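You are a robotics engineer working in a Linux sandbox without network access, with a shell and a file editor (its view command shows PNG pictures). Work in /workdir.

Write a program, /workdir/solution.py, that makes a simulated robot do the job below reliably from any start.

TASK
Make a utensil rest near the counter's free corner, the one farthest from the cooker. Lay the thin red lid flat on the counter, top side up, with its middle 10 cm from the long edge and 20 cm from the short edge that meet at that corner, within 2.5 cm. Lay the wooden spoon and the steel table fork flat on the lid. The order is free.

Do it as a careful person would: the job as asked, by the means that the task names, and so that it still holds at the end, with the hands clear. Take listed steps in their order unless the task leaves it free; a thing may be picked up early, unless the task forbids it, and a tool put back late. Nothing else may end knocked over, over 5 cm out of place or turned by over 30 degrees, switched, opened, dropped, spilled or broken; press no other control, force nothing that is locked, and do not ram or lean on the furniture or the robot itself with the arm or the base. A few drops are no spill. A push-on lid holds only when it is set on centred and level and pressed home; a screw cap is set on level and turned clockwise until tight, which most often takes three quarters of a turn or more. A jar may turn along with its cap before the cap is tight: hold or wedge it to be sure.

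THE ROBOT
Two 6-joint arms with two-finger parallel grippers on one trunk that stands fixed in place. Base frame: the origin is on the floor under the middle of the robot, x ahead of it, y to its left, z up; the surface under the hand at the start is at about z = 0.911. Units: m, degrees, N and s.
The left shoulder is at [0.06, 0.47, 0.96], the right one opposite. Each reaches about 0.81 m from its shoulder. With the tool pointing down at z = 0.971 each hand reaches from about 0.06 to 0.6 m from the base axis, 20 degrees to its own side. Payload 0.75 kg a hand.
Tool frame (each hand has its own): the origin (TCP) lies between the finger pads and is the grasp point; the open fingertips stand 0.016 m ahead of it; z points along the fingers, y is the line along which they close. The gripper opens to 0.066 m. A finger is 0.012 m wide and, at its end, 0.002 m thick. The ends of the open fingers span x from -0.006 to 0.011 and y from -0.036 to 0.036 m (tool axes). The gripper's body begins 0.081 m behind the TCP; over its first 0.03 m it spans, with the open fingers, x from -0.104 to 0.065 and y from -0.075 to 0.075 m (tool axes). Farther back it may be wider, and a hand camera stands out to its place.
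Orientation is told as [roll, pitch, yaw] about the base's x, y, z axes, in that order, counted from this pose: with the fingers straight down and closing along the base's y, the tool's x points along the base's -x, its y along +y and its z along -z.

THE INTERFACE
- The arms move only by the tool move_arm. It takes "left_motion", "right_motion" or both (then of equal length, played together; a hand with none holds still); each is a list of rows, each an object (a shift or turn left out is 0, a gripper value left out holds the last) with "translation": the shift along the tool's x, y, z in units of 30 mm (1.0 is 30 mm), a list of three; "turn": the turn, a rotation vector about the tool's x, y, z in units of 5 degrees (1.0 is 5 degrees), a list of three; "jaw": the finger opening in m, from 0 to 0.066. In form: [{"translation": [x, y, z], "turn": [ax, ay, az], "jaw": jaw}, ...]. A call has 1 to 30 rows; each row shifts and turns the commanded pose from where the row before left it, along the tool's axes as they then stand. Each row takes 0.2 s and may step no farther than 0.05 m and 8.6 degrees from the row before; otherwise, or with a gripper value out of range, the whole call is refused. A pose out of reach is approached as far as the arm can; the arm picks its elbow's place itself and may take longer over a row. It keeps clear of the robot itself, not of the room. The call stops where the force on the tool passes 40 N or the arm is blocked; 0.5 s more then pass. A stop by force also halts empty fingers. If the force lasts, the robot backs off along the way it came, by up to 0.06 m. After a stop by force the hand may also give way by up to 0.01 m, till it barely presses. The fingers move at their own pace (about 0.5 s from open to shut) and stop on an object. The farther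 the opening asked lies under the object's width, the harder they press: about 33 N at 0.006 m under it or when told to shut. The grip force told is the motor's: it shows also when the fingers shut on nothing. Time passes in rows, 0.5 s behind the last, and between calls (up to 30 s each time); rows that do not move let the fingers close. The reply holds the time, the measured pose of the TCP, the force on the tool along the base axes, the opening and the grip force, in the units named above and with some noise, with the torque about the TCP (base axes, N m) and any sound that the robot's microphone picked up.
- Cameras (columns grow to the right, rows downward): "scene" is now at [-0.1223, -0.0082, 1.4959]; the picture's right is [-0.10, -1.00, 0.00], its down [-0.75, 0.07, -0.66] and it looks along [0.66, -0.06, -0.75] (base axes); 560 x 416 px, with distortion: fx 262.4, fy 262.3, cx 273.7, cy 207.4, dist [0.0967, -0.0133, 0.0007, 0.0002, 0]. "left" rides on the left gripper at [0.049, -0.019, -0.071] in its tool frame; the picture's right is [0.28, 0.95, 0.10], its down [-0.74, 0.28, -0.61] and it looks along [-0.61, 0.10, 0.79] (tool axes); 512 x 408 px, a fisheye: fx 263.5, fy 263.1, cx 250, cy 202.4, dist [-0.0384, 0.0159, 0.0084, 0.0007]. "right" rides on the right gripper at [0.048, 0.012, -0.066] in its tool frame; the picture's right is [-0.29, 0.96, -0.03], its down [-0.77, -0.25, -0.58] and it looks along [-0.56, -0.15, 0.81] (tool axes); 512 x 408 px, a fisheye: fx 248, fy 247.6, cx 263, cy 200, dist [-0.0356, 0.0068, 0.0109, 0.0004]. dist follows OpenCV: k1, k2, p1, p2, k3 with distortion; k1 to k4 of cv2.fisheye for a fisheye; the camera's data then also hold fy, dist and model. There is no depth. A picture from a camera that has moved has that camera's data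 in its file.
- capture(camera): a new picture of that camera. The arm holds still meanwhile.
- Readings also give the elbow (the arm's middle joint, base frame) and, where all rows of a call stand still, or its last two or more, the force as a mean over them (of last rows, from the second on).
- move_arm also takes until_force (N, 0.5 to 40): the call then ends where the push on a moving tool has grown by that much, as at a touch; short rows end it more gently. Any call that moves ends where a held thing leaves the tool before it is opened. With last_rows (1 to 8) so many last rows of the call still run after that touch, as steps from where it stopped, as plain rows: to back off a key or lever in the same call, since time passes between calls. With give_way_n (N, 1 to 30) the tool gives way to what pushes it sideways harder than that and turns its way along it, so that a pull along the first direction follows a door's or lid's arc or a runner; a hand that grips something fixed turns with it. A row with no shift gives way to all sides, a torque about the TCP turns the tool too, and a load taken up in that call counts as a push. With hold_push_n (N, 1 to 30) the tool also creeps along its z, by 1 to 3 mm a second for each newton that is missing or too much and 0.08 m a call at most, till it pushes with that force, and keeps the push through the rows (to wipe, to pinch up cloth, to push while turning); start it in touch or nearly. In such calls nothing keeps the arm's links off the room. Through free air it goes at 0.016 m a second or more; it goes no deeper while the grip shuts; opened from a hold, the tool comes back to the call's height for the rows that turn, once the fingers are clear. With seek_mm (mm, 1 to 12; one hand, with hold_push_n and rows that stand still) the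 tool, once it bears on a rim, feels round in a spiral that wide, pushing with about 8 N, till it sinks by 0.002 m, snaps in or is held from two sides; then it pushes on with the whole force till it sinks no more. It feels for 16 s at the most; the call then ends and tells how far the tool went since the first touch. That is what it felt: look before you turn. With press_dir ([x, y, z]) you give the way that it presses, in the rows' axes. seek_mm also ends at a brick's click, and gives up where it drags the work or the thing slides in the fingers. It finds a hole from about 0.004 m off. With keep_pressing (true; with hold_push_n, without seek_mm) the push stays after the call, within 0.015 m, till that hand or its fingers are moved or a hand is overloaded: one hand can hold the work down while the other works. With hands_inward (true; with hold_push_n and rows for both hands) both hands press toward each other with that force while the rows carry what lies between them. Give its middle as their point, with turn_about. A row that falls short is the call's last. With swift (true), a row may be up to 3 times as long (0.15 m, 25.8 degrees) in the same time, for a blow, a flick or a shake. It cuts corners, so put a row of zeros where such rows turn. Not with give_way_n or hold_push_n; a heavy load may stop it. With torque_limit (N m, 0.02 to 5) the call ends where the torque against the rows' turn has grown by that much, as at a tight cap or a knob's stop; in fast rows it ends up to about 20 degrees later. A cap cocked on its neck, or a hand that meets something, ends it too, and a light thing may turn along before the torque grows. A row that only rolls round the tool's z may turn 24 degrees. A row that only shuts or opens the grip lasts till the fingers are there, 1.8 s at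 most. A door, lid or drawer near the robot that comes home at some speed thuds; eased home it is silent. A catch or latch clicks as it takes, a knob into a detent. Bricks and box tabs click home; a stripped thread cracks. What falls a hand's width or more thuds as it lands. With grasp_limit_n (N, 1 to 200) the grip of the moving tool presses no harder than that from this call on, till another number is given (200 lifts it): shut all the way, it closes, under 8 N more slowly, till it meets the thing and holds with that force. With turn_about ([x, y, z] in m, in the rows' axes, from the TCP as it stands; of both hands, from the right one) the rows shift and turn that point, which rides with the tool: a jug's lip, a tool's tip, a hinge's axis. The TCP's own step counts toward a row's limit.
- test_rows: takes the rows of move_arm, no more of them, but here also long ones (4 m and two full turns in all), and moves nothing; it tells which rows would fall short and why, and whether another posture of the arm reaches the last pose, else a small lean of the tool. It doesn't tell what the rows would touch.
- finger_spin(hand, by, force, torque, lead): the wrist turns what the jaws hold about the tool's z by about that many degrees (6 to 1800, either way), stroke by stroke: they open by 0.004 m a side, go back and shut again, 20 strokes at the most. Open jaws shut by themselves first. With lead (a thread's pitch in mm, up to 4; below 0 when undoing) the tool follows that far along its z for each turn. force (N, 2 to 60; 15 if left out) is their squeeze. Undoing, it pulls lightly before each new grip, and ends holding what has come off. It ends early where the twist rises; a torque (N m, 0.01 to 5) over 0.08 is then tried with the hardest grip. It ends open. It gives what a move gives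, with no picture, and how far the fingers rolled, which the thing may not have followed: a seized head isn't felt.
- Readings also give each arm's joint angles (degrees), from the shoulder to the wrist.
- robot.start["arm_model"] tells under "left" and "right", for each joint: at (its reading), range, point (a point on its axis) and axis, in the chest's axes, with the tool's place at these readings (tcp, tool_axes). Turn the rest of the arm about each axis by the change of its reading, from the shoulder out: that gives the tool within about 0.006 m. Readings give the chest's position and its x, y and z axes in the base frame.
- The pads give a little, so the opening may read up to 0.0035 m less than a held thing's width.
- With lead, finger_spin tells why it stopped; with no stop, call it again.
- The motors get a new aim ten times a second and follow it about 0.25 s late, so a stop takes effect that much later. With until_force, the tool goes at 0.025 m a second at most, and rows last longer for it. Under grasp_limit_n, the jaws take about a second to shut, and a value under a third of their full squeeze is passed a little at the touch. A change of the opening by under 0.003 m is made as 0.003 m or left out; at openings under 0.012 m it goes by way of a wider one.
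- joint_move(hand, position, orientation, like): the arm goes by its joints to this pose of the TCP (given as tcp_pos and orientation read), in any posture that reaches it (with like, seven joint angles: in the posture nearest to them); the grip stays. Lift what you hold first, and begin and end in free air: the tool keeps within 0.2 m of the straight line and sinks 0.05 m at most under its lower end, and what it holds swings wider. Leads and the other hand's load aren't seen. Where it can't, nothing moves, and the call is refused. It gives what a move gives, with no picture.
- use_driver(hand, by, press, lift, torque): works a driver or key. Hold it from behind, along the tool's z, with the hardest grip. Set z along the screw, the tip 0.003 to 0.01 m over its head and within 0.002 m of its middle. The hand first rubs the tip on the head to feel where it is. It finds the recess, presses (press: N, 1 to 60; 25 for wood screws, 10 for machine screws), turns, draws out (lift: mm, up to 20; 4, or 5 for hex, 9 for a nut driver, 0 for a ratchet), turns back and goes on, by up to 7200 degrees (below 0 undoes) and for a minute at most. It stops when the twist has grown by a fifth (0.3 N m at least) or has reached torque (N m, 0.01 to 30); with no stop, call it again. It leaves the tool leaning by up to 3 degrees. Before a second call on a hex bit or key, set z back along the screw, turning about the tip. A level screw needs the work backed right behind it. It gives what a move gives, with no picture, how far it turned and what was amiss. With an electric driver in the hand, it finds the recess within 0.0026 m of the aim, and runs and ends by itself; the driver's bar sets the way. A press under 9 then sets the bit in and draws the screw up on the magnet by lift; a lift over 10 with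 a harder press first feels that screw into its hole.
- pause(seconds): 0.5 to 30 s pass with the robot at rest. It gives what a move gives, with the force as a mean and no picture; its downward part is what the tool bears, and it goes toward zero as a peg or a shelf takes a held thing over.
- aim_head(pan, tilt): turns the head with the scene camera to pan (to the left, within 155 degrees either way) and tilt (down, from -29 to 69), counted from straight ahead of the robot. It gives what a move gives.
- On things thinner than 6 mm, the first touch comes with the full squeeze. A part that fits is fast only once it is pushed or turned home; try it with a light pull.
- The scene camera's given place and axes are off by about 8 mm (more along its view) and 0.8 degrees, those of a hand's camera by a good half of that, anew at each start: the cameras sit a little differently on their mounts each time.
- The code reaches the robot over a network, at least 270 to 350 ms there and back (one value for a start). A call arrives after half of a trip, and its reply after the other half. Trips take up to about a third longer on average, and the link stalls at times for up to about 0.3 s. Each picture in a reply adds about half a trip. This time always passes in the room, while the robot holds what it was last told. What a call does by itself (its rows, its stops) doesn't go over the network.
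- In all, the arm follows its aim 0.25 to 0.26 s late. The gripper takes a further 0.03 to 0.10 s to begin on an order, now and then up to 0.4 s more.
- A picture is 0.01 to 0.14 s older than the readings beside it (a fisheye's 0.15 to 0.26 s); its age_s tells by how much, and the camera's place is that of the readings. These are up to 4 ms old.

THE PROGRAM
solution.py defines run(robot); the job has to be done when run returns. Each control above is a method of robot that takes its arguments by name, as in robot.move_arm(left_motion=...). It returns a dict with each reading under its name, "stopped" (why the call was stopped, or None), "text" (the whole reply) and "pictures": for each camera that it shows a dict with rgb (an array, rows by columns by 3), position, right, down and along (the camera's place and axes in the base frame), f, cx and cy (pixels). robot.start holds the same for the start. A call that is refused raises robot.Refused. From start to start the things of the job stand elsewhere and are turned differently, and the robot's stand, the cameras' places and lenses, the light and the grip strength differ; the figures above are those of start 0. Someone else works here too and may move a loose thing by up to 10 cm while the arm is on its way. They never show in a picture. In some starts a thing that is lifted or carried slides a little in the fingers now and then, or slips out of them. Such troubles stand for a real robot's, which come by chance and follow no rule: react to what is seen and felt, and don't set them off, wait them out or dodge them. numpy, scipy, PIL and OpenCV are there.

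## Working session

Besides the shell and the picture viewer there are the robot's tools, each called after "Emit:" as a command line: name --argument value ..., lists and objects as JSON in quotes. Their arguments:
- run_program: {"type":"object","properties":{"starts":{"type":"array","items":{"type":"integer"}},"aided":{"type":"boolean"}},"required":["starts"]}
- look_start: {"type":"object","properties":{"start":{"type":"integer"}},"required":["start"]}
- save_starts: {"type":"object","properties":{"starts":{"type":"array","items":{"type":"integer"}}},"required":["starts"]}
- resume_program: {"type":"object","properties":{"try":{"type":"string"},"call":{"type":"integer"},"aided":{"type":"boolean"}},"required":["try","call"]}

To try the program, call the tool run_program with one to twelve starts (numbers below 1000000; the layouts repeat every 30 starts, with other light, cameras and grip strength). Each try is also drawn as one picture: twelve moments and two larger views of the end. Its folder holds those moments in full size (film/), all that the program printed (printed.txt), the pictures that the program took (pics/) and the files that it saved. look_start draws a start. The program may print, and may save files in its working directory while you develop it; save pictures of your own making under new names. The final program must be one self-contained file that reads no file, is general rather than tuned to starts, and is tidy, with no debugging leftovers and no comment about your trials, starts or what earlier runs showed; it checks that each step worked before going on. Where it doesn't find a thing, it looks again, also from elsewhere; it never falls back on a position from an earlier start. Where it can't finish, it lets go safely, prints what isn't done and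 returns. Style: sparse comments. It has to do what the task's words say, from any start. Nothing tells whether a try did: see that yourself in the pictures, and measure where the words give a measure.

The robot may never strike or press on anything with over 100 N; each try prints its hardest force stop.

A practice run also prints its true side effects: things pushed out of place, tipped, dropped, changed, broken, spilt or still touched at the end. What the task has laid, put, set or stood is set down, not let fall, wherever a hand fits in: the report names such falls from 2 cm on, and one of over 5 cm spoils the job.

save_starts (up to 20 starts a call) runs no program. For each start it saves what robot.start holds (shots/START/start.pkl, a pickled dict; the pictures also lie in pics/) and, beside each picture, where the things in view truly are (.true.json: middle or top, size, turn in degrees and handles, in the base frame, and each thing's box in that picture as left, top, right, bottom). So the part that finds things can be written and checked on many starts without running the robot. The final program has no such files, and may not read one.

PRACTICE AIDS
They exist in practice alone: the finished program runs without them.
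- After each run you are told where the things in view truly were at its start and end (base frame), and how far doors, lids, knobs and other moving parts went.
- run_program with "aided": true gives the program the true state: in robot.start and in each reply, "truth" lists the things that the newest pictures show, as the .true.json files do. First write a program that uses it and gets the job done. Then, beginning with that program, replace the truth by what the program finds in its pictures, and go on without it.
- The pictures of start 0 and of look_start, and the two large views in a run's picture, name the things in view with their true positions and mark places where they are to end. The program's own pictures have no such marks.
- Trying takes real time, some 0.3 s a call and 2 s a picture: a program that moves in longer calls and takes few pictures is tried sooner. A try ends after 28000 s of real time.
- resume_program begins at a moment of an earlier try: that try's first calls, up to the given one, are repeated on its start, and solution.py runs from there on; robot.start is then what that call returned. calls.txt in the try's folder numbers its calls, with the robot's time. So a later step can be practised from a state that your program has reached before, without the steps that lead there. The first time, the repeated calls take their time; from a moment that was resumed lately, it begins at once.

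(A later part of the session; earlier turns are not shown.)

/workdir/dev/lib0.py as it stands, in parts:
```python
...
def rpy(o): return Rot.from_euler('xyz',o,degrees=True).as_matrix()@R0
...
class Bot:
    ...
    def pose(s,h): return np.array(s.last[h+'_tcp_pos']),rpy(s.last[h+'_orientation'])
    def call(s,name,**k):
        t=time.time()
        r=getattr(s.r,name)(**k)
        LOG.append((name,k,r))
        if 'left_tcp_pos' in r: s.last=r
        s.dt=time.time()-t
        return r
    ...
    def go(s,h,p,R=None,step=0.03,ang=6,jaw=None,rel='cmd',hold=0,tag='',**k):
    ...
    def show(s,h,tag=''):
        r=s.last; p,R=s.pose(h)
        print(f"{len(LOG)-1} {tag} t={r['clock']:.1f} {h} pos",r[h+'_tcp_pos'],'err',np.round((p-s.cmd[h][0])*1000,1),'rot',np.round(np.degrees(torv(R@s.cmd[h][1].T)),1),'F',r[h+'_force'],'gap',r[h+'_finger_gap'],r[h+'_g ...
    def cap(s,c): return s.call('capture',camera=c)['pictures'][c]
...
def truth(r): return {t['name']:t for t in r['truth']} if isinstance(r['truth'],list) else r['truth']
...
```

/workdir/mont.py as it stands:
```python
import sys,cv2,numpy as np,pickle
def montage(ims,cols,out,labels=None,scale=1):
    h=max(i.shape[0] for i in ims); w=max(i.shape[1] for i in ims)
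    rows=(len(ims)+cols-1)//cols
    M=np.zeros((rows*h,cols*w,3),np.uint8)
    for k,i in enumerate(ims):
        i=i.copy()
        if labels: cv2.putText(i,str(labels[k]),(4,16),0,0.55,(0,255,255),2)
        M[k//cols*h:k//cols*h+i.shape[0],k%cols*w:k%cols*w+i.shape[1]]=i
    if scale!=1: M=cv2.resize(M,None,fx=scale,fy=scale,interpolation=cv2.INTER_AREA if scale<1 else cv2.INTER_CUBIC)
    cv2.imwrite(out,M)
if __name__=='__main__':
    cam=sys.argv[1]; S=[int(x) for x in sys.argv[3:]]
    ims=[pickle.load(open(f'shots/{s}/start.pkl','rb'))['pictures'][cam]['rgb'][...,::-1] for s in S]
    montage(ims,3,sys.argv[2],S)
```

View /workdir/v/a.png

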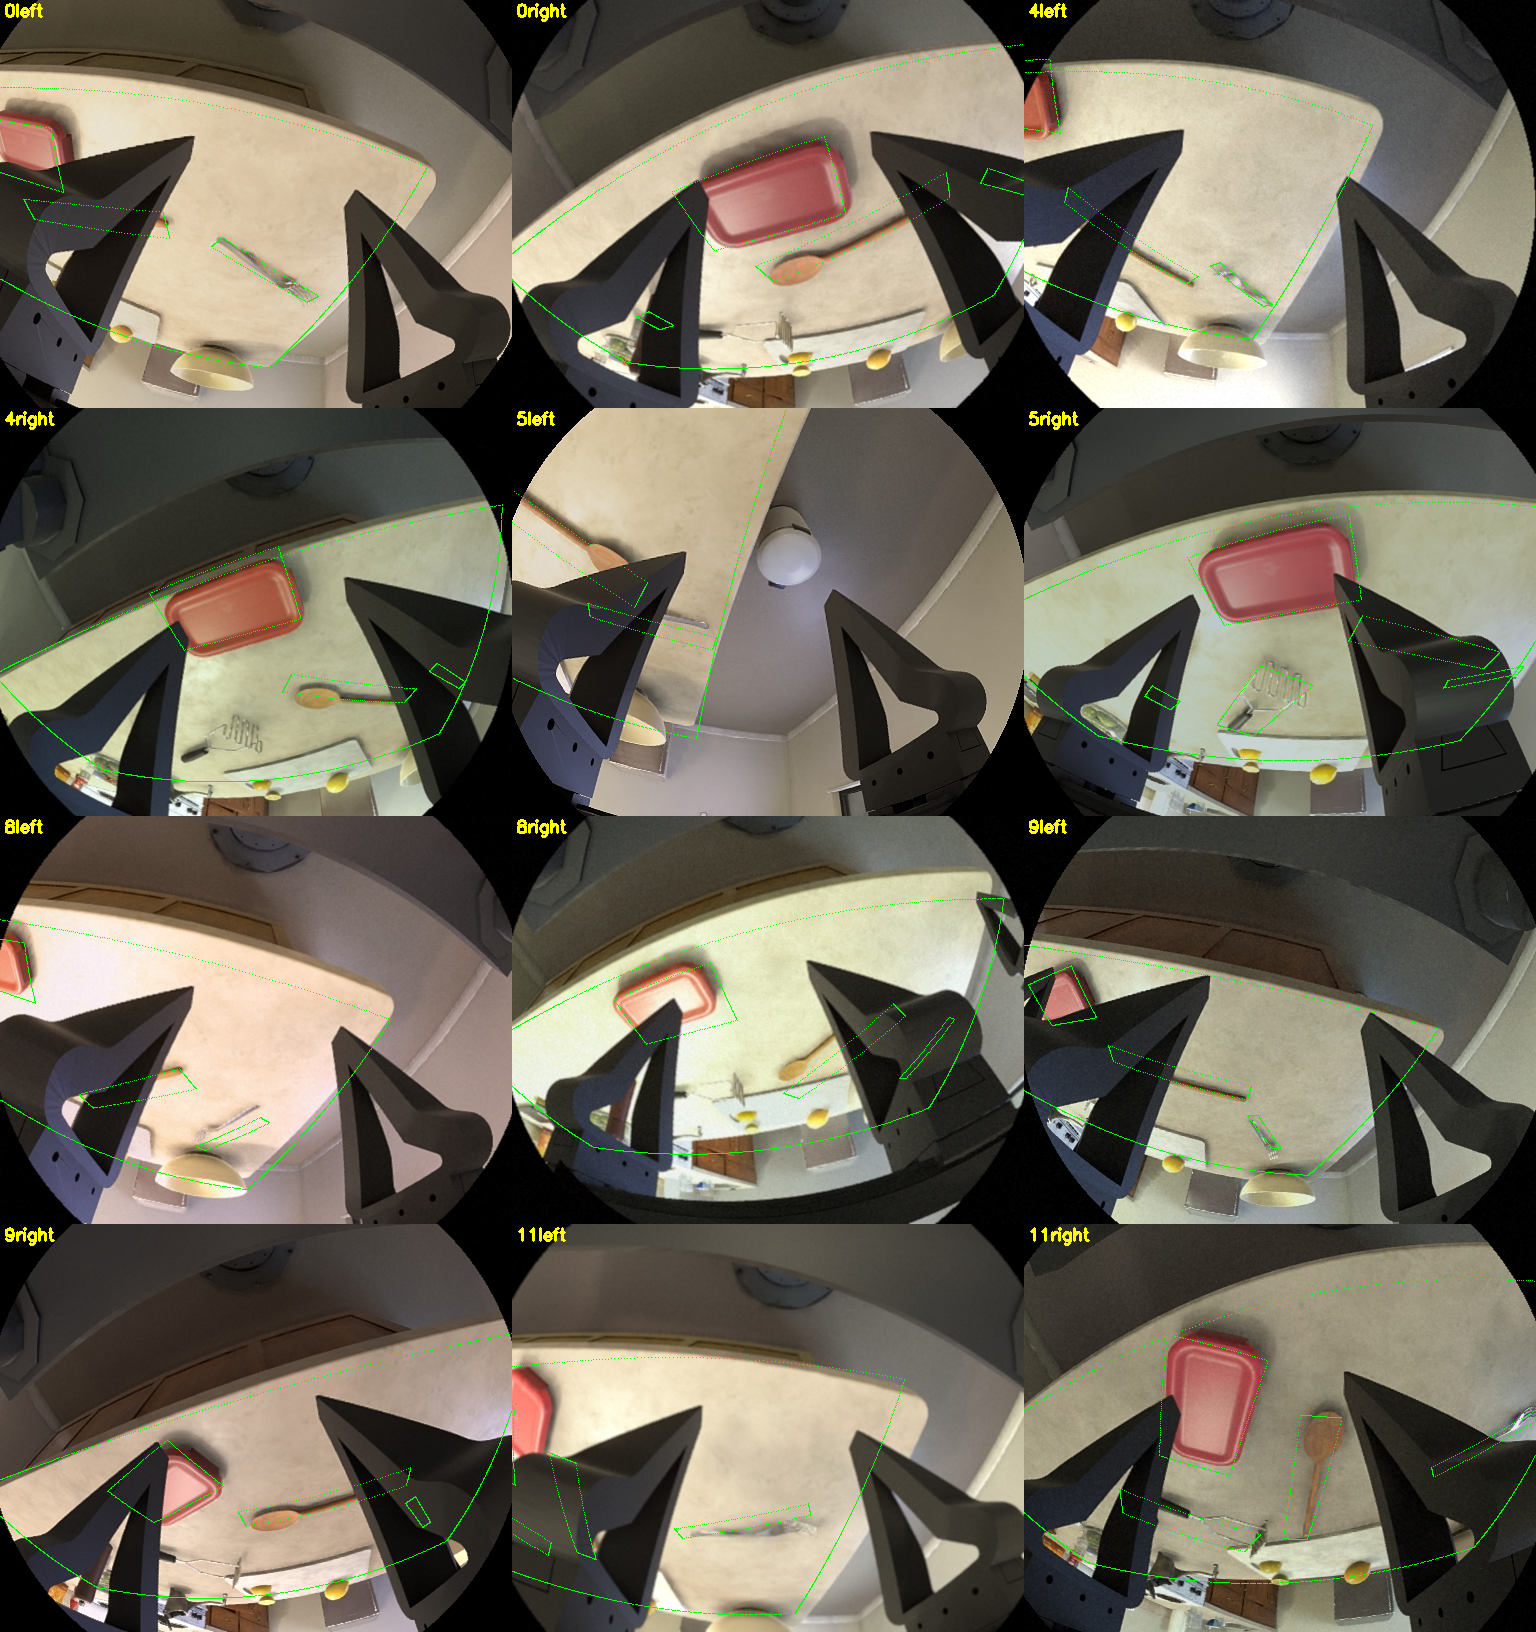

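```bash
cd /workdir/dev && cat > e2.py <<'E'
def touch(b,h,dz=0.06,f=5,step=0.004,tag=''):
    p,R=b.cmd[h]
    n=int(dz/step)
    rows=[{'translation':(R.T@np.array([0,0,-step])/0.03).tolist()}]*n
    r=b.call('move_arm',**{h+'_motion':rows},until_force=f)
    b.cmd[h]=(b.pose(h)[0],R)
    b.show(h,'touch '+tag)
    return b.pose(h)[0]
def main(robot):
    b=Bot(robot); h='right'
    T=truth(robot.start); L=T['lid']; c=np.array(L['centre']); y=L['yaw']
    u=np.array([np.cos(np.radians(y)),np.sin(np.radians(y)),0]); v=np.array([-u[1],u[0],0])
    b.call('joint_move',hand='left',position=[0.25,0.6,1.2],orientation=[0,0,0])
    R=rpy([0,0,y+180])
    def at(a,bb,z): return np.array([*(c+a*u+bb*v)[:2],z])
    b.go(h,at(0,0,1.03),R,tag='over'); b.cap('right')
    b.go(h,at(0,0,0.99),R,tag='over',hold=2); b.cap('right')
    b.go(h,at(0.14,-0.02,0.98),R,jaw=0,tag='over')
    for f in (3,6,10):
        p=touch(b,h,0.08,f,tag=f'counter {f}')
        print(b.last['text'].split('\n')[-6:])
        b.call('pause',seconds=0.5); b.show(h,'pause')
        b.go(h,p+[0,0,0.03],R,tag='up')
    b.go(h,at(0.14,-0.02,0.98),R,tag='up')
    for bb in (0,-0.022,-0.028,-0.034,-0.04,-0.046,0.028,0.034,0.04,0.046):
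        b.go(h,at(0,bb,0.975),R,tag='over')
        p=touch(b,h,0.06,4,tag=f'lid {bb}')
        print('   lid coords',np.round([(p-c)@u,(p-c)@v,p[2]],4))
        if bb in(0,-0.04): b.cap('right')
        b.go(h,at(0,bb,0.975),R,tag='up')
    b.go(h,at(0,0,1.03),R,jaw=0.066); print(truth(b.call('capture',camera='right'))['lid'])
E
cat lib0.py e2.py > ../solution.py
```

```text
(no output)
```

Emit:
run_program --starts '[0]' --aided true

```text
start 0: the program ran to its end; ended at 73 s after 50 calls; force stops 0; side effects: none; picture: runs/005_start0/film.png
truly, at the start (base frame, m): lid middle [0.414, -0.203, 0.929], turned -86.0 degrees; laminate counter top [0.715, -0.423, 0.911], turned -85.0 degrees; wooden spoon middle [0.516, -0.101, 0.919], turned -74.0 degrees; fork middle [0.515, 0.205, 0.922], turned 66.0 degrees; pepper mill head middle [0.594, -0.477, 1.054], turned to 0.0 degrees (shut 0.0, open 360.0); pepper mill middle [0.594, -0.477, 0.97], turned -69.0 degrees
truly, at the end (base frame, m): lid middle [0.417, -0.203, 0.929], turned -83.0 degrees; laminate counter top [0.715, -0.423, 0.911], turned -85.0 degrees; wooden spoon middle [0.516, -0.101, 0.919], turned -74.0 degrees; fork middle [0.515, 0.205, 0.922], turned 66.0 degrees; pepper mill head middle [0.594, -0.477, 1.054], turned to 0.0 degrees (shut 0.0, open 360.0); pepper mill middle [0.594, -0.477, 0.97], turned -69.0 degrees; potato masher middle [0.704, -0.381, 0.941], turned 95.0 degrees
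truly, parts that move: pepper mill head turns from 0 (shut) to 360 (open) degrees: 0 at the start, 0 to 0 on the way, 0 at the end
[-15.1, -9.2, -7.9] gap 0.0 25.7 stopped in row 3 (right hand): the force on the tool changed by as much as was asked; the commanded pose now lies on the row's line, as far along as the tool got [] 1.3s
   lid coords [3.000e-04 2.510e-02 9.784e-01]
39 up t=59.6 right pos [0.4421, -0.2009, 0.979] err [0.2 0.1 4. ] rot [ 0.1  0.  -0.1] F [-16.5, -11.2, -5.6] gap 0.0 26.0  [] 0.7s
40 over t=60.7 right pos [0.4478, -0.2004, 0.9797] err [-0.1  0.2  4.7] rot [ 0.1 -0.1 -0.1] F [-18.9, -11.7, -6.2] gap 0.0 25.6  [] 0.8s
41 touch lid 0.034 t=62.2 right pos [0.4479, -0.2005, 0.9771] err [0. 0. 0.] rot [-0.1  0.2 -0.1] F [-13.9, -9.5, -7.3] gap 0.0 25.8 stopped in row 4 (right hand): the force on the tool changed by as much as was asked; the commanded pose now lies on the row's line, as far along as the tool got [] 1.1s
   lid coords [-1.000e-04  3.400e-02  9.771e-01]
42 up t=63.3 right pos [0.448, -0.2004, 0.9774] err [0.1 0.2 2.4] rot [-0.   0.2 -0.1] F [-4.6, -3.6, -0.5] gap 0.0 24.8  [] 0.9s
43 over t=64.4 right pos [0.4531, -0.1997, 0.98] err [-0.8  0.5  5. ] rot [ 0.2 -0.2 -0.1] F [-17.5, -11.8, -7.5] gap 0.0 25.4  [] 0.7s
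44 touch lid 0.04 t=65.9 right pos [0.4533, -0.2002, 0.9803] err [0. 0. 0.] rot [ 0.1 -0.1 -0. ] F [-15.5, -9.7, -7.7] gap 0.0 26.2 stopped in row 3 (right hand): the force on the tool changed by as much as was asked; the commanded pose now lies on the row's line, as far along as the tool got [] 1.0s
   lid coords [-1.000e-04  3.940e-02  9.803e-01]
45 up t=67.0 right pos [0.4541, -0.2001, 0.9789] err [0.2 0.1 3.9] rot [-0.   0.1  0. ] F [-19.7, -12.4, -6.2] gap 0.0 25.2  [] 0.7s
46 over t=68.0 right pos [0.4598, -0.2, 0.9792] err [-0.1 -0.2  4.2] rot [0. 0. 0.] F [-19.0, -12.6, -6.5] gap 0.0 25.3  [] 0.8s
47 touch lid 0.046 t=69.6 right pos [0.4597, -0.2001, 0.9779] err [0. 0. 0.] rot [-0.1  0.2 -0. ] F [-14.2, -10.0, -6.9] gap 0.0 25.0 stopped in row 3 (right hand): the force on the tool changed by as much as was asked; the commanded pose now lies on the row's line, as far along as the tool got [] 1.2s
   lid coords [3.000e-04 4.580e-02 9.779e-01]
48 up t=70.6 right pos [0.4599, -0.1999, 0.978] err [ 0.  -0.1  3. ] rot [-0.1  0.2  0.1] F [-6.7, -4.0, 0.5] gap 0.0 25.3  [] 0.8s
49  t=72.2 right pos [0.4212, -0.2008, 1.0209] err [ 7.2  2.2 -9.1] rot [-0.6  0.8 -0.2] F [19.4, 12.0, 3.8] gap 0.0661 0.0  [] 1.1s
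{'name': 'lid', 'centre': [0.417, -0.203, 0.929], 'size': [0.17, 0.098, 0.017], 'yaw': -83.0, 'tilt': 0, 'foot_top_z': [0.921, 0.938]}
```

```bash
cd /workdir/runs; d=$(ls -d */ | tail -1); echo $d; cut -c1-330 $d/printed.txt; ls $d/pics
```

```text
005_start0/
2 over t=6.8 right pos [0.4118, -0.2037, 1.0338] err [-2.2 -0.7  3.8] rot [ 0.1 -0.1 -0.3] F [-8.7, -4.7, -1.2] gap 0.0661 0.0  [] 2.9s
4 over t=9.1 right pos [0.4149, -0.202, 0.9982] err [0.9 1.  8.2] rot [ 0.5 -0.7 -0.2] F [1.9, 3.4, 7.2] gap 0.0661 0.0  [] 1.3s
6 over t=11.5 right pos [0.4052, -0.3412, 0.9744] err [ 1.4  2.9 -5.6] rot [-0.2  1.1 -0. ] F [16.6, 6.1, 2.1] gap 0.0 25.8  [] 1.6s
7 touch counter 3 t=13.8 right pos [0.4027, -0.3432, 0.9572] err [0. 0. 0.] rot [0.2 0.4 0. ] F [-5.2, -1.4, -5.0] gap 0.0 25.4 stopped in row 7 (right hand): the force on the tool changed by as much as was asked; the commanded pose now lies on the row's line, as far along as the tool got [] 1.8s
['right_elbow: [0.138, -0.4409, 1.2542]', "right joints allow a turn about the tool's z of: [250.0, -100.0]", 'chest position: [-0.0001, -0.0, 0.9601]', 'chest axes: [[1.0, 0.0, 0.0], [0.0, 1.0, 0.0], [0.0, 0.0, 1.0]]', 'head pan, tilt: [-5.5, 48.8]', "stopped in row 7 (right hand): the force on the tool changed by as much as wa
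8 pause t=15.2 right pos [0.4027, -0.3432, 0.9572] err [0. 0. 0.] rot [0.2 0.4 0. ] F [-0.9, 0.6, -2.7] gap 0.0 26.2  [] 1.3s
9 up t=16.5 right pos [0.4018, -0.3448, 0.979] err [-0.9 -1.6 -8.2] rot [-0.3  1.6 -0. ] F [-0.8, 0.5, -9.9] gap 0.0 25.0  [] 1.0s
10 touch counter 6 t=18.0 right pos [0.4039, -0.344, 0.9795] err [0. 0. 0.] rot [-0.1  1.  -0. ] F [9.1, 2.7, 4.2] gap 0.0 25.6 stopped in row 3 (right hand): the force on the tool changed by as much as was asked; the commanded pose now lies on the row's line, as far along as the tool got [] 1.1s
['right_elbow: [0.1352, -0.4429, 1.2549]', "right joints allow a turn about the tool's z of: [250.0, -100.0]", 'chest position: [-0.0001, -0.0, 0.9601]', 'chest axes: [[1.0, 0.0, 0.0], [0.0, 1.0, 0.0], [0.0, 0.0, 1.0]]', 'head pan, tilt: [-5.5, 48.8]', "stopped in row 3 (right hand): the force on the tool changed by as much as w
11 pause t=19.4 right pos [0.4047, -0.3434, 0.9784] err [ 0.8  0.6 -1.1] rot [0.2 0.7 0.1] F [11.0, 5.3, 4.5] gap 0.0 25.2  [] 1.0s
12 up t=20.6 right pos [0.4034, -0.3439, 0.9972] err [ -0.5   0.1 -12.3] rot [-0.2  1.8  0.1] F [-0.7, 0.9, -9.4] gap 0.0 24.8  [] 1.1s
13 touch counter 10 t=22.1 right pos [0.4052, -0.3436, 0.9963] err [0. 0. 0.] rot [-0.1  1.2  0.1] F [12.0, 3.6, 4.3] gap 0.0 25.3 stopped in row 3 (right hand): the force on the tool changed by as much as was asked; the commanded pose now lies on the row's line, as far along as the tool got [] 1.1s
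['right_elbow: [0.133, -0.4428, 1.256]', "right joints allow a turn about the tool's z of: [250.0, -100.0]", 'chest position: [-0.0001, -0.0, 0.9601]', 'chest axes: [[1.0, 0.0, 0.0], [0.0, 1.0, 0.0], [0.0, 0.0, 1.0]]', 'head pan, tilt: [-5.5, 48.8]', "stopped in row 3 (right hand): the force on the tool changed by as much as was
14 pause t=23.5 right pos [0.4057, -0.3433, 0.9929] err [ 0.5  0.3 -3.4] rot [0.  0.9 0.1] F [15.5, 5.4, 3.9] gap 0.0 25.3  [] 0.9s
15 up t=24.7 right pos [0.4028, -0.3445, 1.0156] err [ -2.4  -0.9 -10.7] rot [-0.2  1.6  0.1] F [-0.5, 0.7, -9.0] gap 0.0 25.2  [] 0.9s
16 up t=26.0 right pos [0.4037, -0.344, 0.9855] err [-0.1  0.1  5.5] rot [ 0.5 -0.2  0.1] F [6.3, 1.8, 6.1] gap 0.0 25.5  [] 1.3s
17 over t=27.9 right pos [0.4108, -0.2079, 0.9785] err [-3.2 -4.9  3.5] rot [ 0.2 -0.2 -0. ] F [-14.5, -11.0, -5.3] gap 0.0 25.3  [] 1.4s
18 touch lid 0 t=29.5 right pos [0.412, -0.2063, 0.9743] err [0. 0. 0.] rot [-0.   0.1 -0.2] F [-11.1, -8.3, -6.6] gap 0.0 25.2 stopped in row 4 (right hand): the force on the tool changed by as much as was asked; the commanded pose now lies on the row's line, as far along as the tool got [] 1.3s
   lid coords [ 0.0032 -0.0022  0.9743]
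20 up t=31.1 right pos [0.4141, -0.203, 0.9795] err [0.1 0.  4.5] rot [ 0.3 -0.3 -0.3] F [-15.3, -12.6, -5.7] gap 0.0 24.9  [] 1.1s
21 over t=32.2 right pos [0.3956, -0.2023, 0.9676] err [ 3.5  2.2 -7.4] rot [-0.7  1.  -0.3] F [16.4, 11.7, 2.2] gap 0.0 25.5  [] 0.8s
22 touch lid -0.022 t=34.9 right pos [0.394, -0.2019, 0.9497] err [0. 0. 0.] rot [ 0.2 -0.2 -0.3] F [2.6, 0.7, 3.6] gap 0.0 25.1 stopped in row 9 (right hand): the force on the tool changed by as much as was asked; the commanded pose now lies on the row's line, as far along as the tool got [] 2.1s
   lid coords [-0.0025 -0.0199  0.9497]
23 up t=35.9 right pos [0.3882, -0.2067, 0.9609] err [ -3.9  -2.2 -14.1] rot [-1.   1.3 -0.2] F [-1.4, -0.9, -9.6] gap 0.0 25.6  [] 1.2s
24 over t=37.0 right pos [0.3873, -0.2055, 0.9675] err [ 1.2 -0.5 -7.5] rot [-0.6  0.8 -0.3] F [15.0, 11.8, 1.0] gap 0.0 25.3  [] 0.7s
25 touch lid -0.028 t=39.6 right pos [0.385, -0.2056, 0.9499] err [0. 0. 0.] rot [-0.   0.2 -0.2] F [-5.8, -5.2, -4.1] gap 0.0 25.4 stopped in row 9 (right hand): the force on the tool changed by as much as was asked; the commanded pose now lies on the row's line, as far along as the tool got [] 1.9s
   lid coords [ 6.000e-04 -2.910e-02  9.499e-01]
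26 up t=40.7 right pos [0.3847, -0.2059, 0.9649] err [ -1.4  -0.9 -10.1] rot [-0.8  1.  -0.2] F [-2.3, -1.5, -8.5] gap 0.0 25.7  [] 0.9s
27 over t=41.8 right pos [0.382, -0.2041, 0.9686] err [ 1.9  1.3 -6.4] rot [-0.7  0.9 -0.2] F [16.6, 12.5, 2.5] gap 0.0 25.3  [] 1.1s
28 touch lid -0.034 t=44.6 right pos [0.3808, -0.2038, 0.9498] err [0. 0. 0.] rot [ 0.2 -0.1 -0.2] F [-4.1, -4.1, -2.5] gap 0.0 25.7 stopped in row 10 (right hand): the force on the tool changed by as much as was asked; the commanded pose now lies on the row's line, as far along as the tool got [] 2.1s
   lid coords [-0.0015 -0.0332  0.9498]
29 up t=45.6 right pos [0.3774, -0.2068, 0.9614] err [ -2.7  -1.4 -13.6] rot [-1.   1.3 -0.2] F [-0.9, -0.2, -9.7] gap 0.0 25.3  [] 1.0s
30 over t=46.7 right pos [0.3766, -0.2061, 0.9674] err [ 2.5 -0.3 -7.6] rot [-0.6  0.9 -0.2] F [15.5, 12.8, 2.6] gap 0.0 25.2  [] 0.7s
31 touch lid -0.04 t=49.1 right pos [0.3743, -0.2062, 0.9504] err [0. 0. 0.] rot [-0.   0.2 -0.2] F [-0.4, -0.6, -3.1] gap 0.0 25.5 stopped in row 8 (right hand): the force on the tool changed by as much as was asked; the commanded pose now lies on the row's line, as far along as the tool got [] 2.2s
   lid coords [ 4.000e-04 -3.980e-02  9.504e-01]
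33 up t=50.8 right pos [0.3722, -0.208, 0.9641] err [ -1.9  -2.2 -10.9] rot [-1.   1.2 -0.2] F [0.4, -2.0, -9.6] gap 0.0 25.1  [] 1.2s
34 over t=51.9 right pos [0.3697, -0.2054, 0.9698] err [ 1.6  0.8 -5.2] rot [-0.6  0.8 -0.3] F [15.7, 12.2, 2.3] gap 0.0 25.1  [] 0.8s
35 touch lid -0.046 t=54.5 right pos [0.3682, -0.2061, 0.9521] err [0. 0. 0.] rot [ 0.1  0.  -0.3] F [-0.2, -1.0, -2.8] gap 0.0 25.2 stopped in row 9 (right hand): the force on the tool changed by as much as was asked; the commanded pose now lies on the row's line, as far along as the tool got [] 2.3s
   lid coords [-1.000e-04 -4.590e-02  9.521e-01]
36 up t=55.6 right pos [0.3661, -0.208, 0.9625] err [ -2.   -1.8 -12.5] rot [-1.   1.2 -0.3] F [-1.6, -1.0, -9.4] gap 0.0 24.7  [] 1.0s
37 over t=57.0 right pos [0.4381, -0.2013, 0.9787] err [-3.8 -0.3  3.7] rot [ 0.2 -0.3 -0.1] F [-17.1, -10.7, -6.0] gap 0.0 25.7  [] 1.1s
38 touch lid 0.028 t=58.5 right pos [0.4391, -0.2015, 0.9784] err [0. 0. 0.] rot [ 0.1 -0.1 -0.1] F [-15.1, -9.2, -7.9] gap 0.0 25.7 stopped in row 3 (right hand): the force on the tool changed by as much as was asked; the commanded pose now lies on the row's line, as far along as the tool got [] 1.3s
   lid coords [3.000e-04 2.510e-02 9.784e-01]
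39 up t=59.6 right pos [0.4421, -0.2009, 0.979] err [0.2 0.1 4. ] rot [ 0.1  0.  -0.1] F [-16.5, -11.2, -5.6] gap 0.0 26.0  [] 0.7s
40 over t=60.7 right pos [0.4478, -0.2004, 0.9797] err [-0.1  0.2  4.7] rot [ 0.1 -0.1 -0.1] F [-18.9, -11.7, -6.2] gap 0.0 25.6  [] 0.8s
41 touch lid 0.034 t=62.2 right pos [0.4479, -0.2005, 0.9771] err [0. 0. 0.] rot [-0.1  0.2 -0.1] F [-13.9, -9.5, -7.3] gap 0.0 25.8 stopped in row 4 (right hand): the force on the tool changed by as much as was asked; the commanded pose now lies on the row's line, as far along as the tool got [] 1.1s
   lid coords [-1.000e-04  3.400e-02  9.771e-01]
42 up t=63.3 right pos [0.448, -0.2004, 0.9774] err [0.1 0.2 2.4] rot [-0.   0.2 -0.1] F [-4.6, -3.6, -0.5] gap 0.0 24.8  [] 0.9s
43 over t=64.4 right pos [0.4531, -0.1997, 0.98] err [-0.8  0.5  5. ] rot [ 0.2 -0.2 -0.1] F [-17.5, -11.8, -7.5] gap 0.0 25.4  [] 0.7s
44 touch lid 0.04 t=65.9 right pos [0.4533, -0.2002, 0.9803] err [0. 0. 0.] rot [ 0.1 -0.1 -0. ] F [-15.5, -9.7, -7.7] gap 0.0 26.2 stopped in row 3 (right hand): the force on the tool changed by as much as was asked; the commanded pose now lies on the row's line, as far along as the tool got [] 1.0s
   lid coords [-1.000e-04  3.940e-02  9.803e-01]
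45 up t=67.0 right pos [0.4541, -0.2001, 0.9789] err [0.2 0.1 3.9] rot [-0.   0.1  0. ] F [-19.7, -12.4, -6.2] gap 0.0 25.2  [] 0.7s
46 over t=68.0 right pos [0.4598, -0.2, 0.9792] err [-0.1 -0.2  4.2] rot [0. 0. 0.] F [-19.0, -12.6, -6.5] gap 0.0 25.3  [] 0.8s
47 touch lid 0.046 t=69.6 right pos [0.4597, -0.2001, 0.9779] err [0. 0. 0.] rot [-0.1  0.2 -0. ] F [-14.2, -10.0, -6.9] gap 0.0 25.0 stopped in row 3 (right hand): the force on the tool changed by as much as was asked; the commanded pose now lies on the row's line, as far along as the tool got [] 1.2s
   lid coords [3.000e-04 4.580e-02 9.779e-01]
48 up t=70.6 right pos [0.4599, -0.1999, 0.978] err [ 0.  -0.1  3. ] rot [-0.1  0.2  0.1] F [-6.7, -4.0, 0.5] gap 0.0 25.3  [] 0.8s
49  t=72.2 right pos [0.4212, -0.2008, 1.0209] err [ 7.2  2.2 -9.1] rot [-0.6  0.8 -0.2] F [19.4, 12.0, 3.8] gap 0.0661 0.0  [] 1.1s
{'name': 'lid', 'centre': [0.417, -0.203, 0.929], 'size': [0.17, 0.098, 0.017], 'yaw': -83.0, 'tilt': 0, 'foot_top_z': [0.921, 0.938]}
000_left.json
000_left.png
000_right.json
000_right.png
000_scene.json
000_scene.png
004_right.json
004_right.png
006_right.json
006_right.png
023_right.json
023_right.png
040_right.json
040_right.png
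062_right.json
062_right.png
```

```bash
cd /workdir; python3 -c "
import cv2
from mont import montage
P='runs/005_start0/pics/'
montage([cv2.imread(P+n+'.png') for n in ['004_right','006_right','040_right','062_right']],2,'v/a.png',scale=1.6)
"
```

```text
(no output)
```

View /workdir/v/a.png

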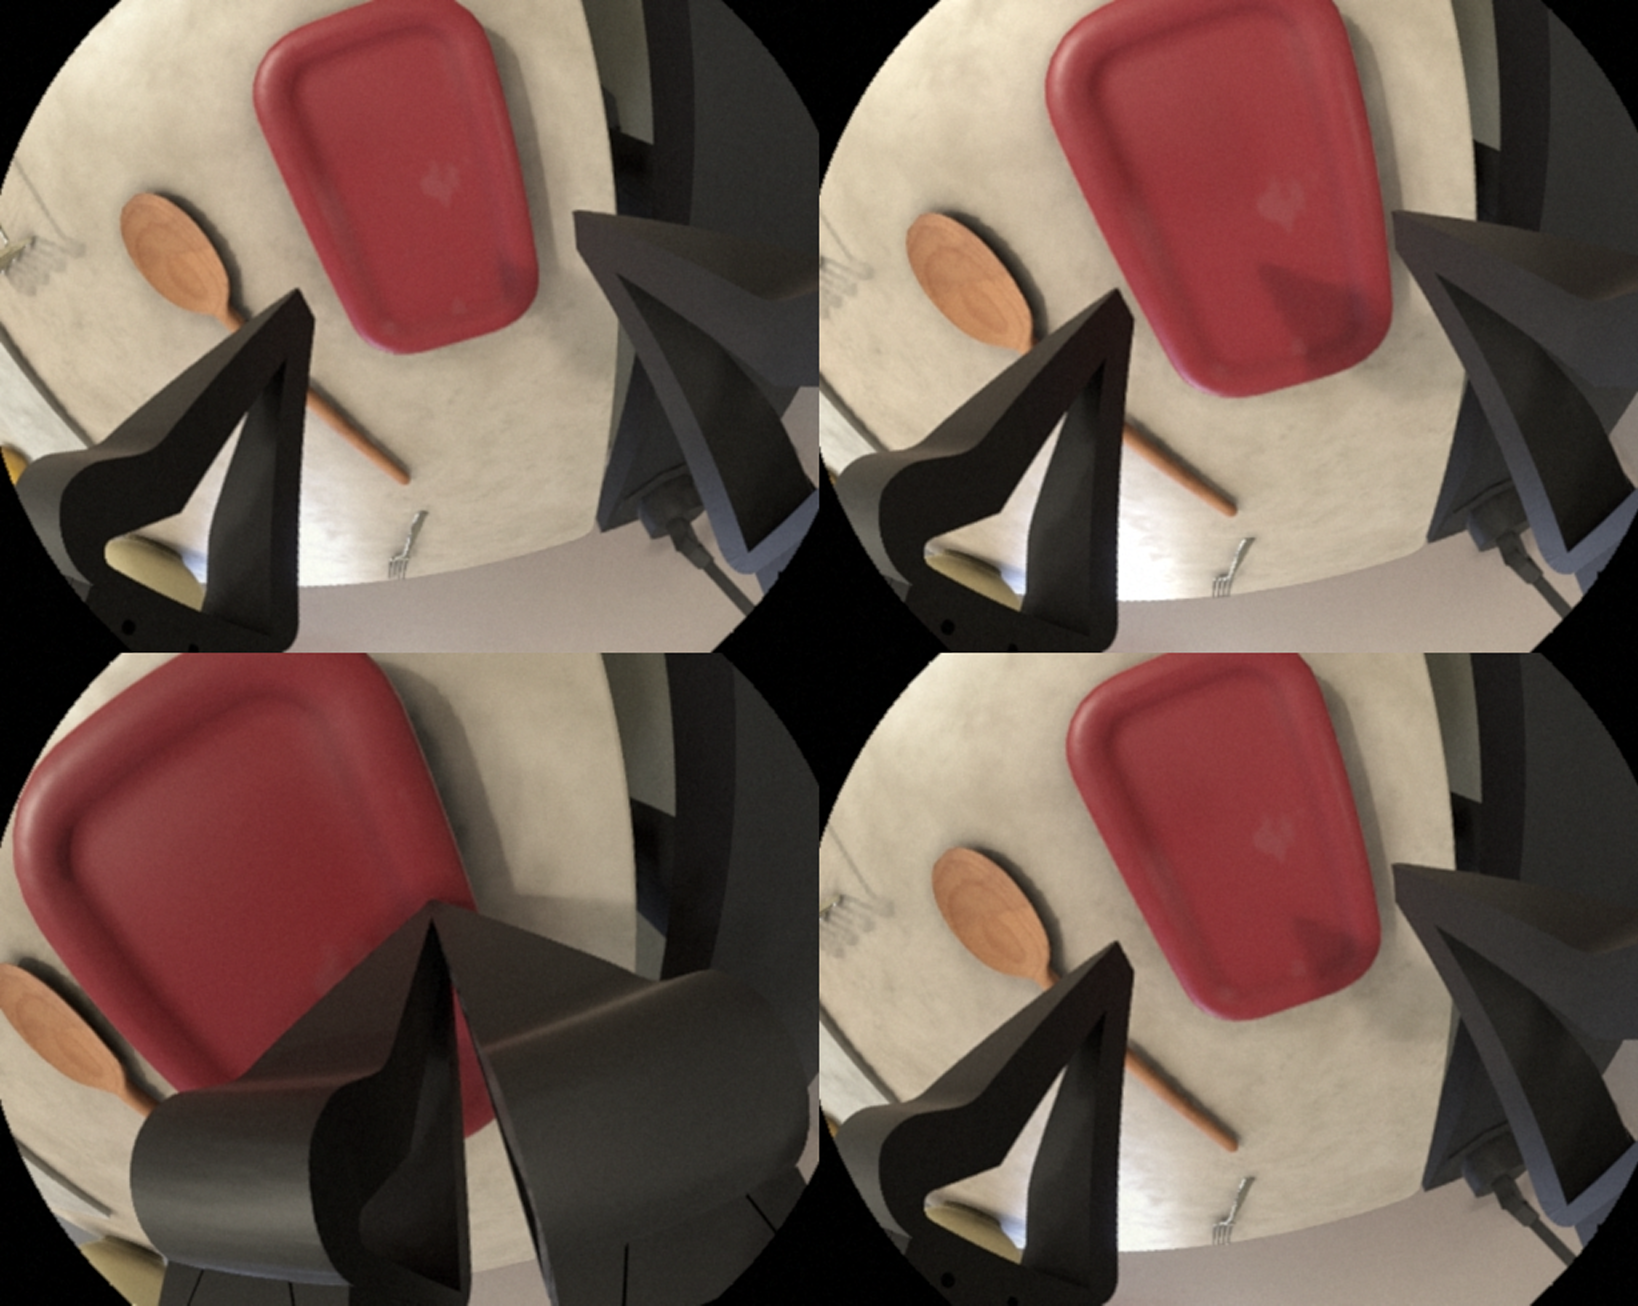

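```bash
cd /workdir/dev && cat > e3.py <<'E'
def touch(b,h,f=3,n=12,tag=''):
    p,R=b.cmd[h]
    r=b.call('move_arm',**{h+'_motion':[{}]*n},hold_push_n=f,press_dir=(R.T@np.array([0,0,-1.])).tolist())
    b.cmd[h]=(np.r_[p[:2],b.pose(h)[0][2]],R)
    b.show(h,'touch '+tag); print('     ',[l for l in r['text'].split('\n') if not l.startswith(('left_','right_','chest','head','clock','right joints'))])
    return b.pose(h)[0]
def main(robot):
    b=Bot(robot); h='right'
    T=truth(robot.start); L=T['lid']; c=np.array(L['centre']); y=L['yaw']
    u=np.array([np.cos(np.radians(y)),np.sin(np.radians(y)),0]); v=np.array([-u[1],u[0],0])
    b.call('joint_move',hand='left',position=[0.25,0.6,1.2],orientation=[0,0,0])
    R=rpy([0,0,y+180])
    def at(a,bb,z): return np.array([*(c+a*u+bb*v)[:2],z])
    b.go(h,at(0.14,-0.02,1.0),R,jaw=0,tag='over')
    for f in (1,3,6):
        b.go(h,at(0.14,-0.02,0.955),R,tag='over')
        p=touch(b,h,f,tag=f'counter {f}')
        p=touch(b,h,f,5,tag=f'counter {f}')
        b.go(h,at(0.14,-0.02,0.98),R,tag='up')
    for bb in (0,-0.02,-0.03,-0.036,-0.042,-0.048,0.03,0.036,0.042,0.048):
        b.go(h,at(0,bb,0.975),R,tag='over')
        p=touch(b,h,2,tag=f'lid {bb}')
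        print('   lid coords',np.round([(p-c)@u,(p-c)@v,p[2]],4))
        b.go(h,np.r_[b.cmd[h][0][:2],0.985],R,tag='up')
    b.go(h,at(0,-0.043,0.99),R,jaw=0.04,hold=3)
    L=truth(b.call('capture',camera='right'))['lid']; print(L)
    touch(b,h,2,15); b.cap('right')
    b.call('move_arm',right_motion=[{'jaw':0}]); b.show(h,'shut'); b.cap('right')
    b.go(h,b.cmd[h][0]+[0,0,0.05],step=0.01,tag='lift'); b.cap('right')
    print(truth(b.call('capture',camera='scene'))['lid'])
E
cat lib0.py e3.py > ../solution.py
```

```text
(no output)
```

Emit:
run_program --starts '[0]' --aided true

```text
start 0: the program ran to its end; ended at 97 s after 53 calls; force stops 0; side effects: none; picture: runs/006_start0/film.png
truly, at the start (base frame, m): lid middle [0.414, -0.203, 0.929], turned -86.0 degrees; laminate counter top [0.715, -0.423, 0.911], turned -85.0 degrees; wooden spoon middle [0.516, -0.101, 0.919], turned -74.0 degrees; fork middle [0.515, 0.205, 0.922], turned 66.0 degrees; pepper mill head middle [0.594, -0.477, 1.054], turned to 0.0 degrees (shut 0.0, open 360.0); pepper mill middle [0.594, -0.477, 0.97], turned -69.0 degrees
truly, at the end (base frame, m): lid middle [0.414, -0.203, 0.929], turned -86.0 degrees; wooden spoon middle [0.516, -0.101, 0.919], turned -74.0 degrees; fork middle [0.515, 0.205, 0.922], turned 66.0 degrees; pepper mill middle [0.594, -0.477, 0.97], turned -69.0 degrees; pepper mill head middle [0.594, -0.477, 1.054], turned to 0.0 degrees (shut 0.0, open 360.0); potato masher middle [0.704, -0.381, 0.941], turned 95.0 degrees
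truly, parts that move: pepper mill head turns from 0 (shut) to 360 (open) degrees: 0 at the start, 0 to 0 on the way, 0 at the end
0.2046, 0.9685] err [ 2.2 -3.7  0. ] rot [ 0.5 -0.5 -0.1] F [1.2, 1.7, 6.5] gap 0.0 25.3  [] 2.3s
      []
   lid coords [0.0038 0.0319 0.9685]
35 up t=68.7 right pos [0.4437, -0.2061, 0.9744] err [ -0.2  -5.2 -10.6] rot [-0.   0.4 -0.1] F [-13.5, -9.2, -6.7] gap 0.0 25.6  [] 0.7s
36 over t=69.8 right pos [0.4482, -0.2056, 0.9701] err [-1.7 -5.1 -4.9] rot [-0.   0.3 -0.1] F [-16.3, -10.9, -3.1] gap 0.0 25.5  [] 0.7s
37 touch lid 0.036 t=73.1 right pos [0.4524, -0.2033, 0.9579] err [ 2.5 -2.8  0. ] rot [ 0.5 -0.5 -0.1] F [2.7, 2.2, 6.6] gap 0.0 24.8  [] 2.3s
      []
   lid coords [0.003  0.0383 0.9579]
38 up t=74.1 right pos [0.4505, -0.2049, 0.973] err [  0.6  -4.4 -12. ] rot [-0.1  0.6 -0.1] F [-12.9, -8.1, -7.3] gap 0.0 25.9  [] 0.7s
39 over t=75.2 right pos [0.4552, -0.2052, 0.9709] err [-0.7 -5.1 -4.1] rot [ 0.1  0.3 -0.1] F [-16.4, -11.7, -4.5] gap 0.0 26.1  [] 0.6s
40 touch lid 0.042 t=78.6 right pos [0.4596, -0.203, 0.9573] err [ 3.7 -2.9  0. ] rot [ 0.5 -0.5 -0.1] F [4.1, 3.1, 6.6] gap 0.0 25.4  [] 2.3s
      []
   lid coords [0.0032 0.0455 0.9573]
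41 up t=79.8 right pos [0.4574, -0.2047, 0.9721] err [  1.5  -4.6 -12.9] rot [-0.1  0.6 -0.1] F [-12.7, -8.1, -6.2] gap 0.0 25.3  [] 0.7s
42 over t=80.8 right pos [0.4616, -0.2042, 0.9694] err [-0.3 -4.5 -5.6] rot [-0.   0.3 -0.1] F [-17.0, -10.1, -4.1] gap 0.0 26.1  [] 0.6s
43 touch lid 0.048 t=84.1 right pos [0.4654, -0.2025, 0.9568] err [ 3.5 -2.8  0. ] rot [ 0.5 -0.5 -0.1] F [4.0, 2.6, 6.9] gap 0.0 25.5  [] 2.2s
      []
   lid coords [0.0031 0.0513 0.9568]
44 up t=85.2 right pos [0.4635, -0.2038, 0.9729] err [  1.6  -4.1 -12.1] rot [-0.1  0.5 -0.1] F [-12.5, -8.5, -6.1] gap 0.0 25.5  [] 0.7s
45  t=87.4 right pos [0.3778, -0.2095, 0.9756] err [  6.7  -3.5 -14.4] rot [-0.7  1.3 -0.2] F [15.9, 12.7, 2.5] gap 0.0399 0.0  [] 1.3s
{'name': 'lid', 'centre': [0.414, -0.203, 0.929], 'size': [0.17, 0.098, 0.017], 'yaw': -86.0, 'tilt': 0, 'foot_top_z': [0.921, 0.938]}
47 touch  t=91.8 right pos [0.3767, -0.2096, 0.9624] err [ 5.6 -3.6  0. ] rot [-0.4  0.8 -0.2] F [12.4, 7.9, 2.6] gap 0.0399 0.0  [] 2.4s
      []
49 shut t=93.7 right pos [0.377, -0.2097, 0.9624] err [ 5.9 -3.7  0. ] rot [-0.5  0.6 -0.2] F [11.9, 8.4, 3.4] gap 0.0 26.3  [] 0.9s
51 lift t=96.1 right pos [0.3748, -0.2114, 1.0028] err [ 3.7 -5.4 -9.6] rot [-1.3  1.4 -0.2] F [-0.2, -0.6, -9.4] gap 0.0 26.0  [] 1.3s
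{'name': 'lid', 'centre': [0.414, -0.203, 0.929], 'size': [0.17, 0.098, 0.017], 'yaw': -86.0, 'tilt': 0, 'foot_top_z': [0.921, 0.938]}
```

```bash
cd /workdir/runs; d=$(ls -d */ | tail -1); echo $d; cut -c1-230 $d/printed.txt | head -48; ls $d/pics/*.png
```

```text
006_start0/
2 over t=6.8 right pos [0.4052, -0.3429, 0.9988] err [ 1.4  1.2 -1.2] rot [ 0.2  0.5 -0.2] F [11.0, 5.7, 5.4] gap 0.0 25.3  [] 2.5s
3 over t=8.1 right pos [0.4057, -0.343, 0.9619] err [1.9 1.1 6.9] rot [ 0.6 -0.7 -0.1] F [2.6, 1.4, 6.2] gap 0.0 25.1  [] 1.0s
4 touch counter 1 t=11.3 right pos [0.4055, -0.3429, 0.9573] err [1.7 1.2 0. ] rot [ 0.6 -0.6 -0.1] F [2.7, 1.0, 7.7] gap 0.0 25.1  [] 2.0s
      []
5 touch counter 1 t=13.2 right pos [0.4051, -0.343, 0.9553] err [1.3 1.1 0. ] rot [ 0.6 -0.6 -0.1] F [2.8, 2.2, 7.7] gap 0.0 25.5  [] 1.1s
      []
6 up t=14.2 right pos [0.4021, -0.344, 0.9654] err [ -1.7   0.1 -14.6] rot [ 0.   1.1 -0.1] F [-5.2, -2.1, -8.5] gap 0.0 25.2  [] 0.8s
7 over t=15.3 right pos [0.406, -0.3428, 0.9557] err [2.2 1.3 0.7] rot [ 0.6 -0.6 -0.1] F [2.3, 2.1, 5.9] gap 0.0 25.5  [] 0.6s
8 touch counter 3 t=18.6 right pos [0.4058, -0.343, 0.9382] err [2.  1.1 0. ] rot [ 0.6 -0.7 -0.1] F [2.7, 1.0, 7.0] gap 0.0 25.4  [] 1.9s
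      []
9 touch counter 3 t=20.5 right pos [0.4063, -0.3429, 0.931] err [2.5 1.2 0. ] rot [ 0.7 -0.7 -0.1] F [2.4, 0.3, 6.0] gap 0.0 25.0  [] 1.4s
      []
10 up t=21.7 right pos [0.4015, -0.3454, 0.9631] err [ -2.3  -1.3 -16.9] rot [-0.1  1.7 -0.1] F [-0.4, 0.7, -9.5] gap 0.0 25.2  [] 0.7s
11 over t=22.8 right pos [0.4052, -0.344, 0.9543] err [ 1.4  0.1 -0.7] rot [ 0.5 -0.2 -0.1] F [5.3, 3.3, 5.3] gap 0.0 25.2  [] 0.7s
12 touch counter 6 t=26.1 right pos [0.4063, -0.3444, 0.9268] err [ 2.5 -0.3  0. ] rot [ 0.8 -0.7 -0.1] F [5.9, 2.1, 21.3] gap 0.0 25.4  [] 2.1s
      []
13 touch counter 6 t=27.9 right pos [0.4062, -0.3444, 0.9269] err [ 2.4 -0.3  0. ] rot [ 0.8 -0.7 -0.1] F [2.8, 0.3, 13.7] gap 0.0 25.2  [] 1.5s
      []
14 up t=29.2 right pos [0.4024, -0.3455, 0.9594] err [ -1.4  -1.4 -20.6] rot [-0.1  1.7  0. ] F [-1.4, 0.5, -9.3] gap 0.0 25.4  [] 0.9s
15 over t=31.1 right pos [0.4125, -0.2081, 0.9678] err [-1.5 -5.1 -7.2] rot [ 0.4 -0.1 -0.2] F [-15.0, -11.6, -5.1] gap 0.0 25.4  [] 1.2s
16 touch lid 0 t=34.4 right pos [0.4154, -0.2045, 0.958] err [ 1.4 -1.5  0. ] rot [ 0.7 -0.5 -0.3] F [2.8, 1.6, 6.5] gap 0.0 24.7  [] 2.2s
      []
   lid coords [0.0016 0.0013 0.958 ]
17 up t=35.5 right pos [0.4124, -0.2066, 0.9699] err [ -1.6  -3.6 -15.1] rot [-0.3  0.9 -0.3] F [-6.8, -6.4, -6.9] gap 0.0 25.2  [] 0.7s
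18 over t=36.5 right pos [0.3966, -0.2059, 0.9589] err [  2.6  -1.5 -16.1] rot [-0.6  1.3 -0.2] F [17.2, 11.3, 2.1] gap 0.0 25.3  [] 0.7s
19 touch lid -0.02 t=39.8 right pos [0.3952, -0.2063, 0.9497] err [ 1.2 -1.9  0. ] rot [-0.2  0.7 -0.2] F [13.8, 9.7, 6.0] gap 0.0 25.1  [] 2.3s
      []
   lid coords [ 0.002  -0.019   0.9497]
20 up t=41.1 right pos [0.3935, -0.2075, 0.9737] err [ -0.5  -3.1 -11.3] rot [-0.9  1.5 -0.2] F [-0.5, -1.7, -9.6] gap 0.0 25.6  [] 1.0s
21 over t=42.1 right pos [0.3869, -0.2061, 0.9701] err [ 2.8 -1.  -4.9] rot [-0.6  1.2 -0.3] F [16.1, 12.7, 2.6] gap 0.0 25.3  [] 0.6s
22 touch lid -0.03 t=45.5 right pos [0.3856, -0.2059, 0.9593] err [ 1.5 -0.8  0. ] rot [-0.3  0.8 -0.3] F [13.4, 9.8, 4.3] gap 0.0 25.4  [] 2.6s
      []
   lid coords [ 9.000e-04 -2.850e-02  9.593e-01]
23 up t=46.6 right pos [0.3842, -0.2074, 0.9756] err [ 0.1 -2.3 -9.4] rot [-0.9  1.5 -0.2] F [-0.5, -0.2, -9.0] gap 0.0 25.0  [] 0.7s
24 over t=47.7 right pos [0.3815, -0.2072, 0.9714] err [ 3.4 -1.7 -3.6] rot [-0.6  1.2 -0.2] F [16.2, 11.9, 2.2] gap 0.0 25.5  [] 0.7s
25 touch lid -0.036 t=51.0 right pos [0.3799, -0.2075, 0.9601] err [ 1.8 -2.   0. ] rot [-0.4  0.8 -0.2] F [11.2, 8.4, 1.1] gap 0.0 25.2  [] 2.4s
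      []
   lid coords [ 0.0021 -0.0343  0.9601]
26 up t=52.0 right pos [0.3779, -0.2091, 0.9766] err [-0.2 -3.6 -8.4] rot [-0.9  1.4 -0.2] F [-0.7, -0.3, -9.8] gap 0.0 25.5  [] 0.7s
27 over t=53.1 right pos [0.3747, -0.2087, 0.9724] err [ 2.6 -2.8 -2.6] rot [-0.6  1.1 -0.2] F [16.1, 12.4, 2.8] gap 0.0 25.1  [] 0.7s
28 touch lid -0.042 t=56.4 right pos [0.3738, -0.2089, 0.9627] err [ 1.7 -3.   0. ] rot [-0.2  0.7 -0.2] F [12.8, 9.0, 3.3] gap 0.0 24.6  [] 2.3s
      []
   lid coords [ 0.0031 -0.0405  0.9627]
29 up t=57.4 right pos [0.3725, -0.21, 0.9762] err [ 0.4 -4.1 -8.8] rot [-0.9  1.5 -0.2] F [-1.0, -0.6, -9.5] gap 0.0 25.3  [] 0.7s
30 over t=58.5 right pos [0.3696, -0.2092, 0.9729] err [ 3.5 -2.9 -2.1] rot [-0.6  1.1 -0.2] F [16.1, 12.3, 2.0] gap 0.0 25.9  [] 0.7s
31 touch lid -0.048 t=61.8 right pos [0.3691, -0.2092, 0.964] err [ 3.  -2.9  0. ] rot [-0.1  0.6 -0.2] F [10.8, 8.5, 4.5] gap 0.0 25.1  [] 2.5s
      []
   lid coords [ 0.0031 -0.0452  0.964 ]
006_start0//pics/000_left.png
006_start0//pics/000_right.png
006_start0//pics/000_scene.png
006_start0//pics/061_right.png
006_start0//pics/063_right.png
006_start0//pics/066_right.png
006_start0//pics/068_right.png
006_start0//pics/069_scene.png
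```

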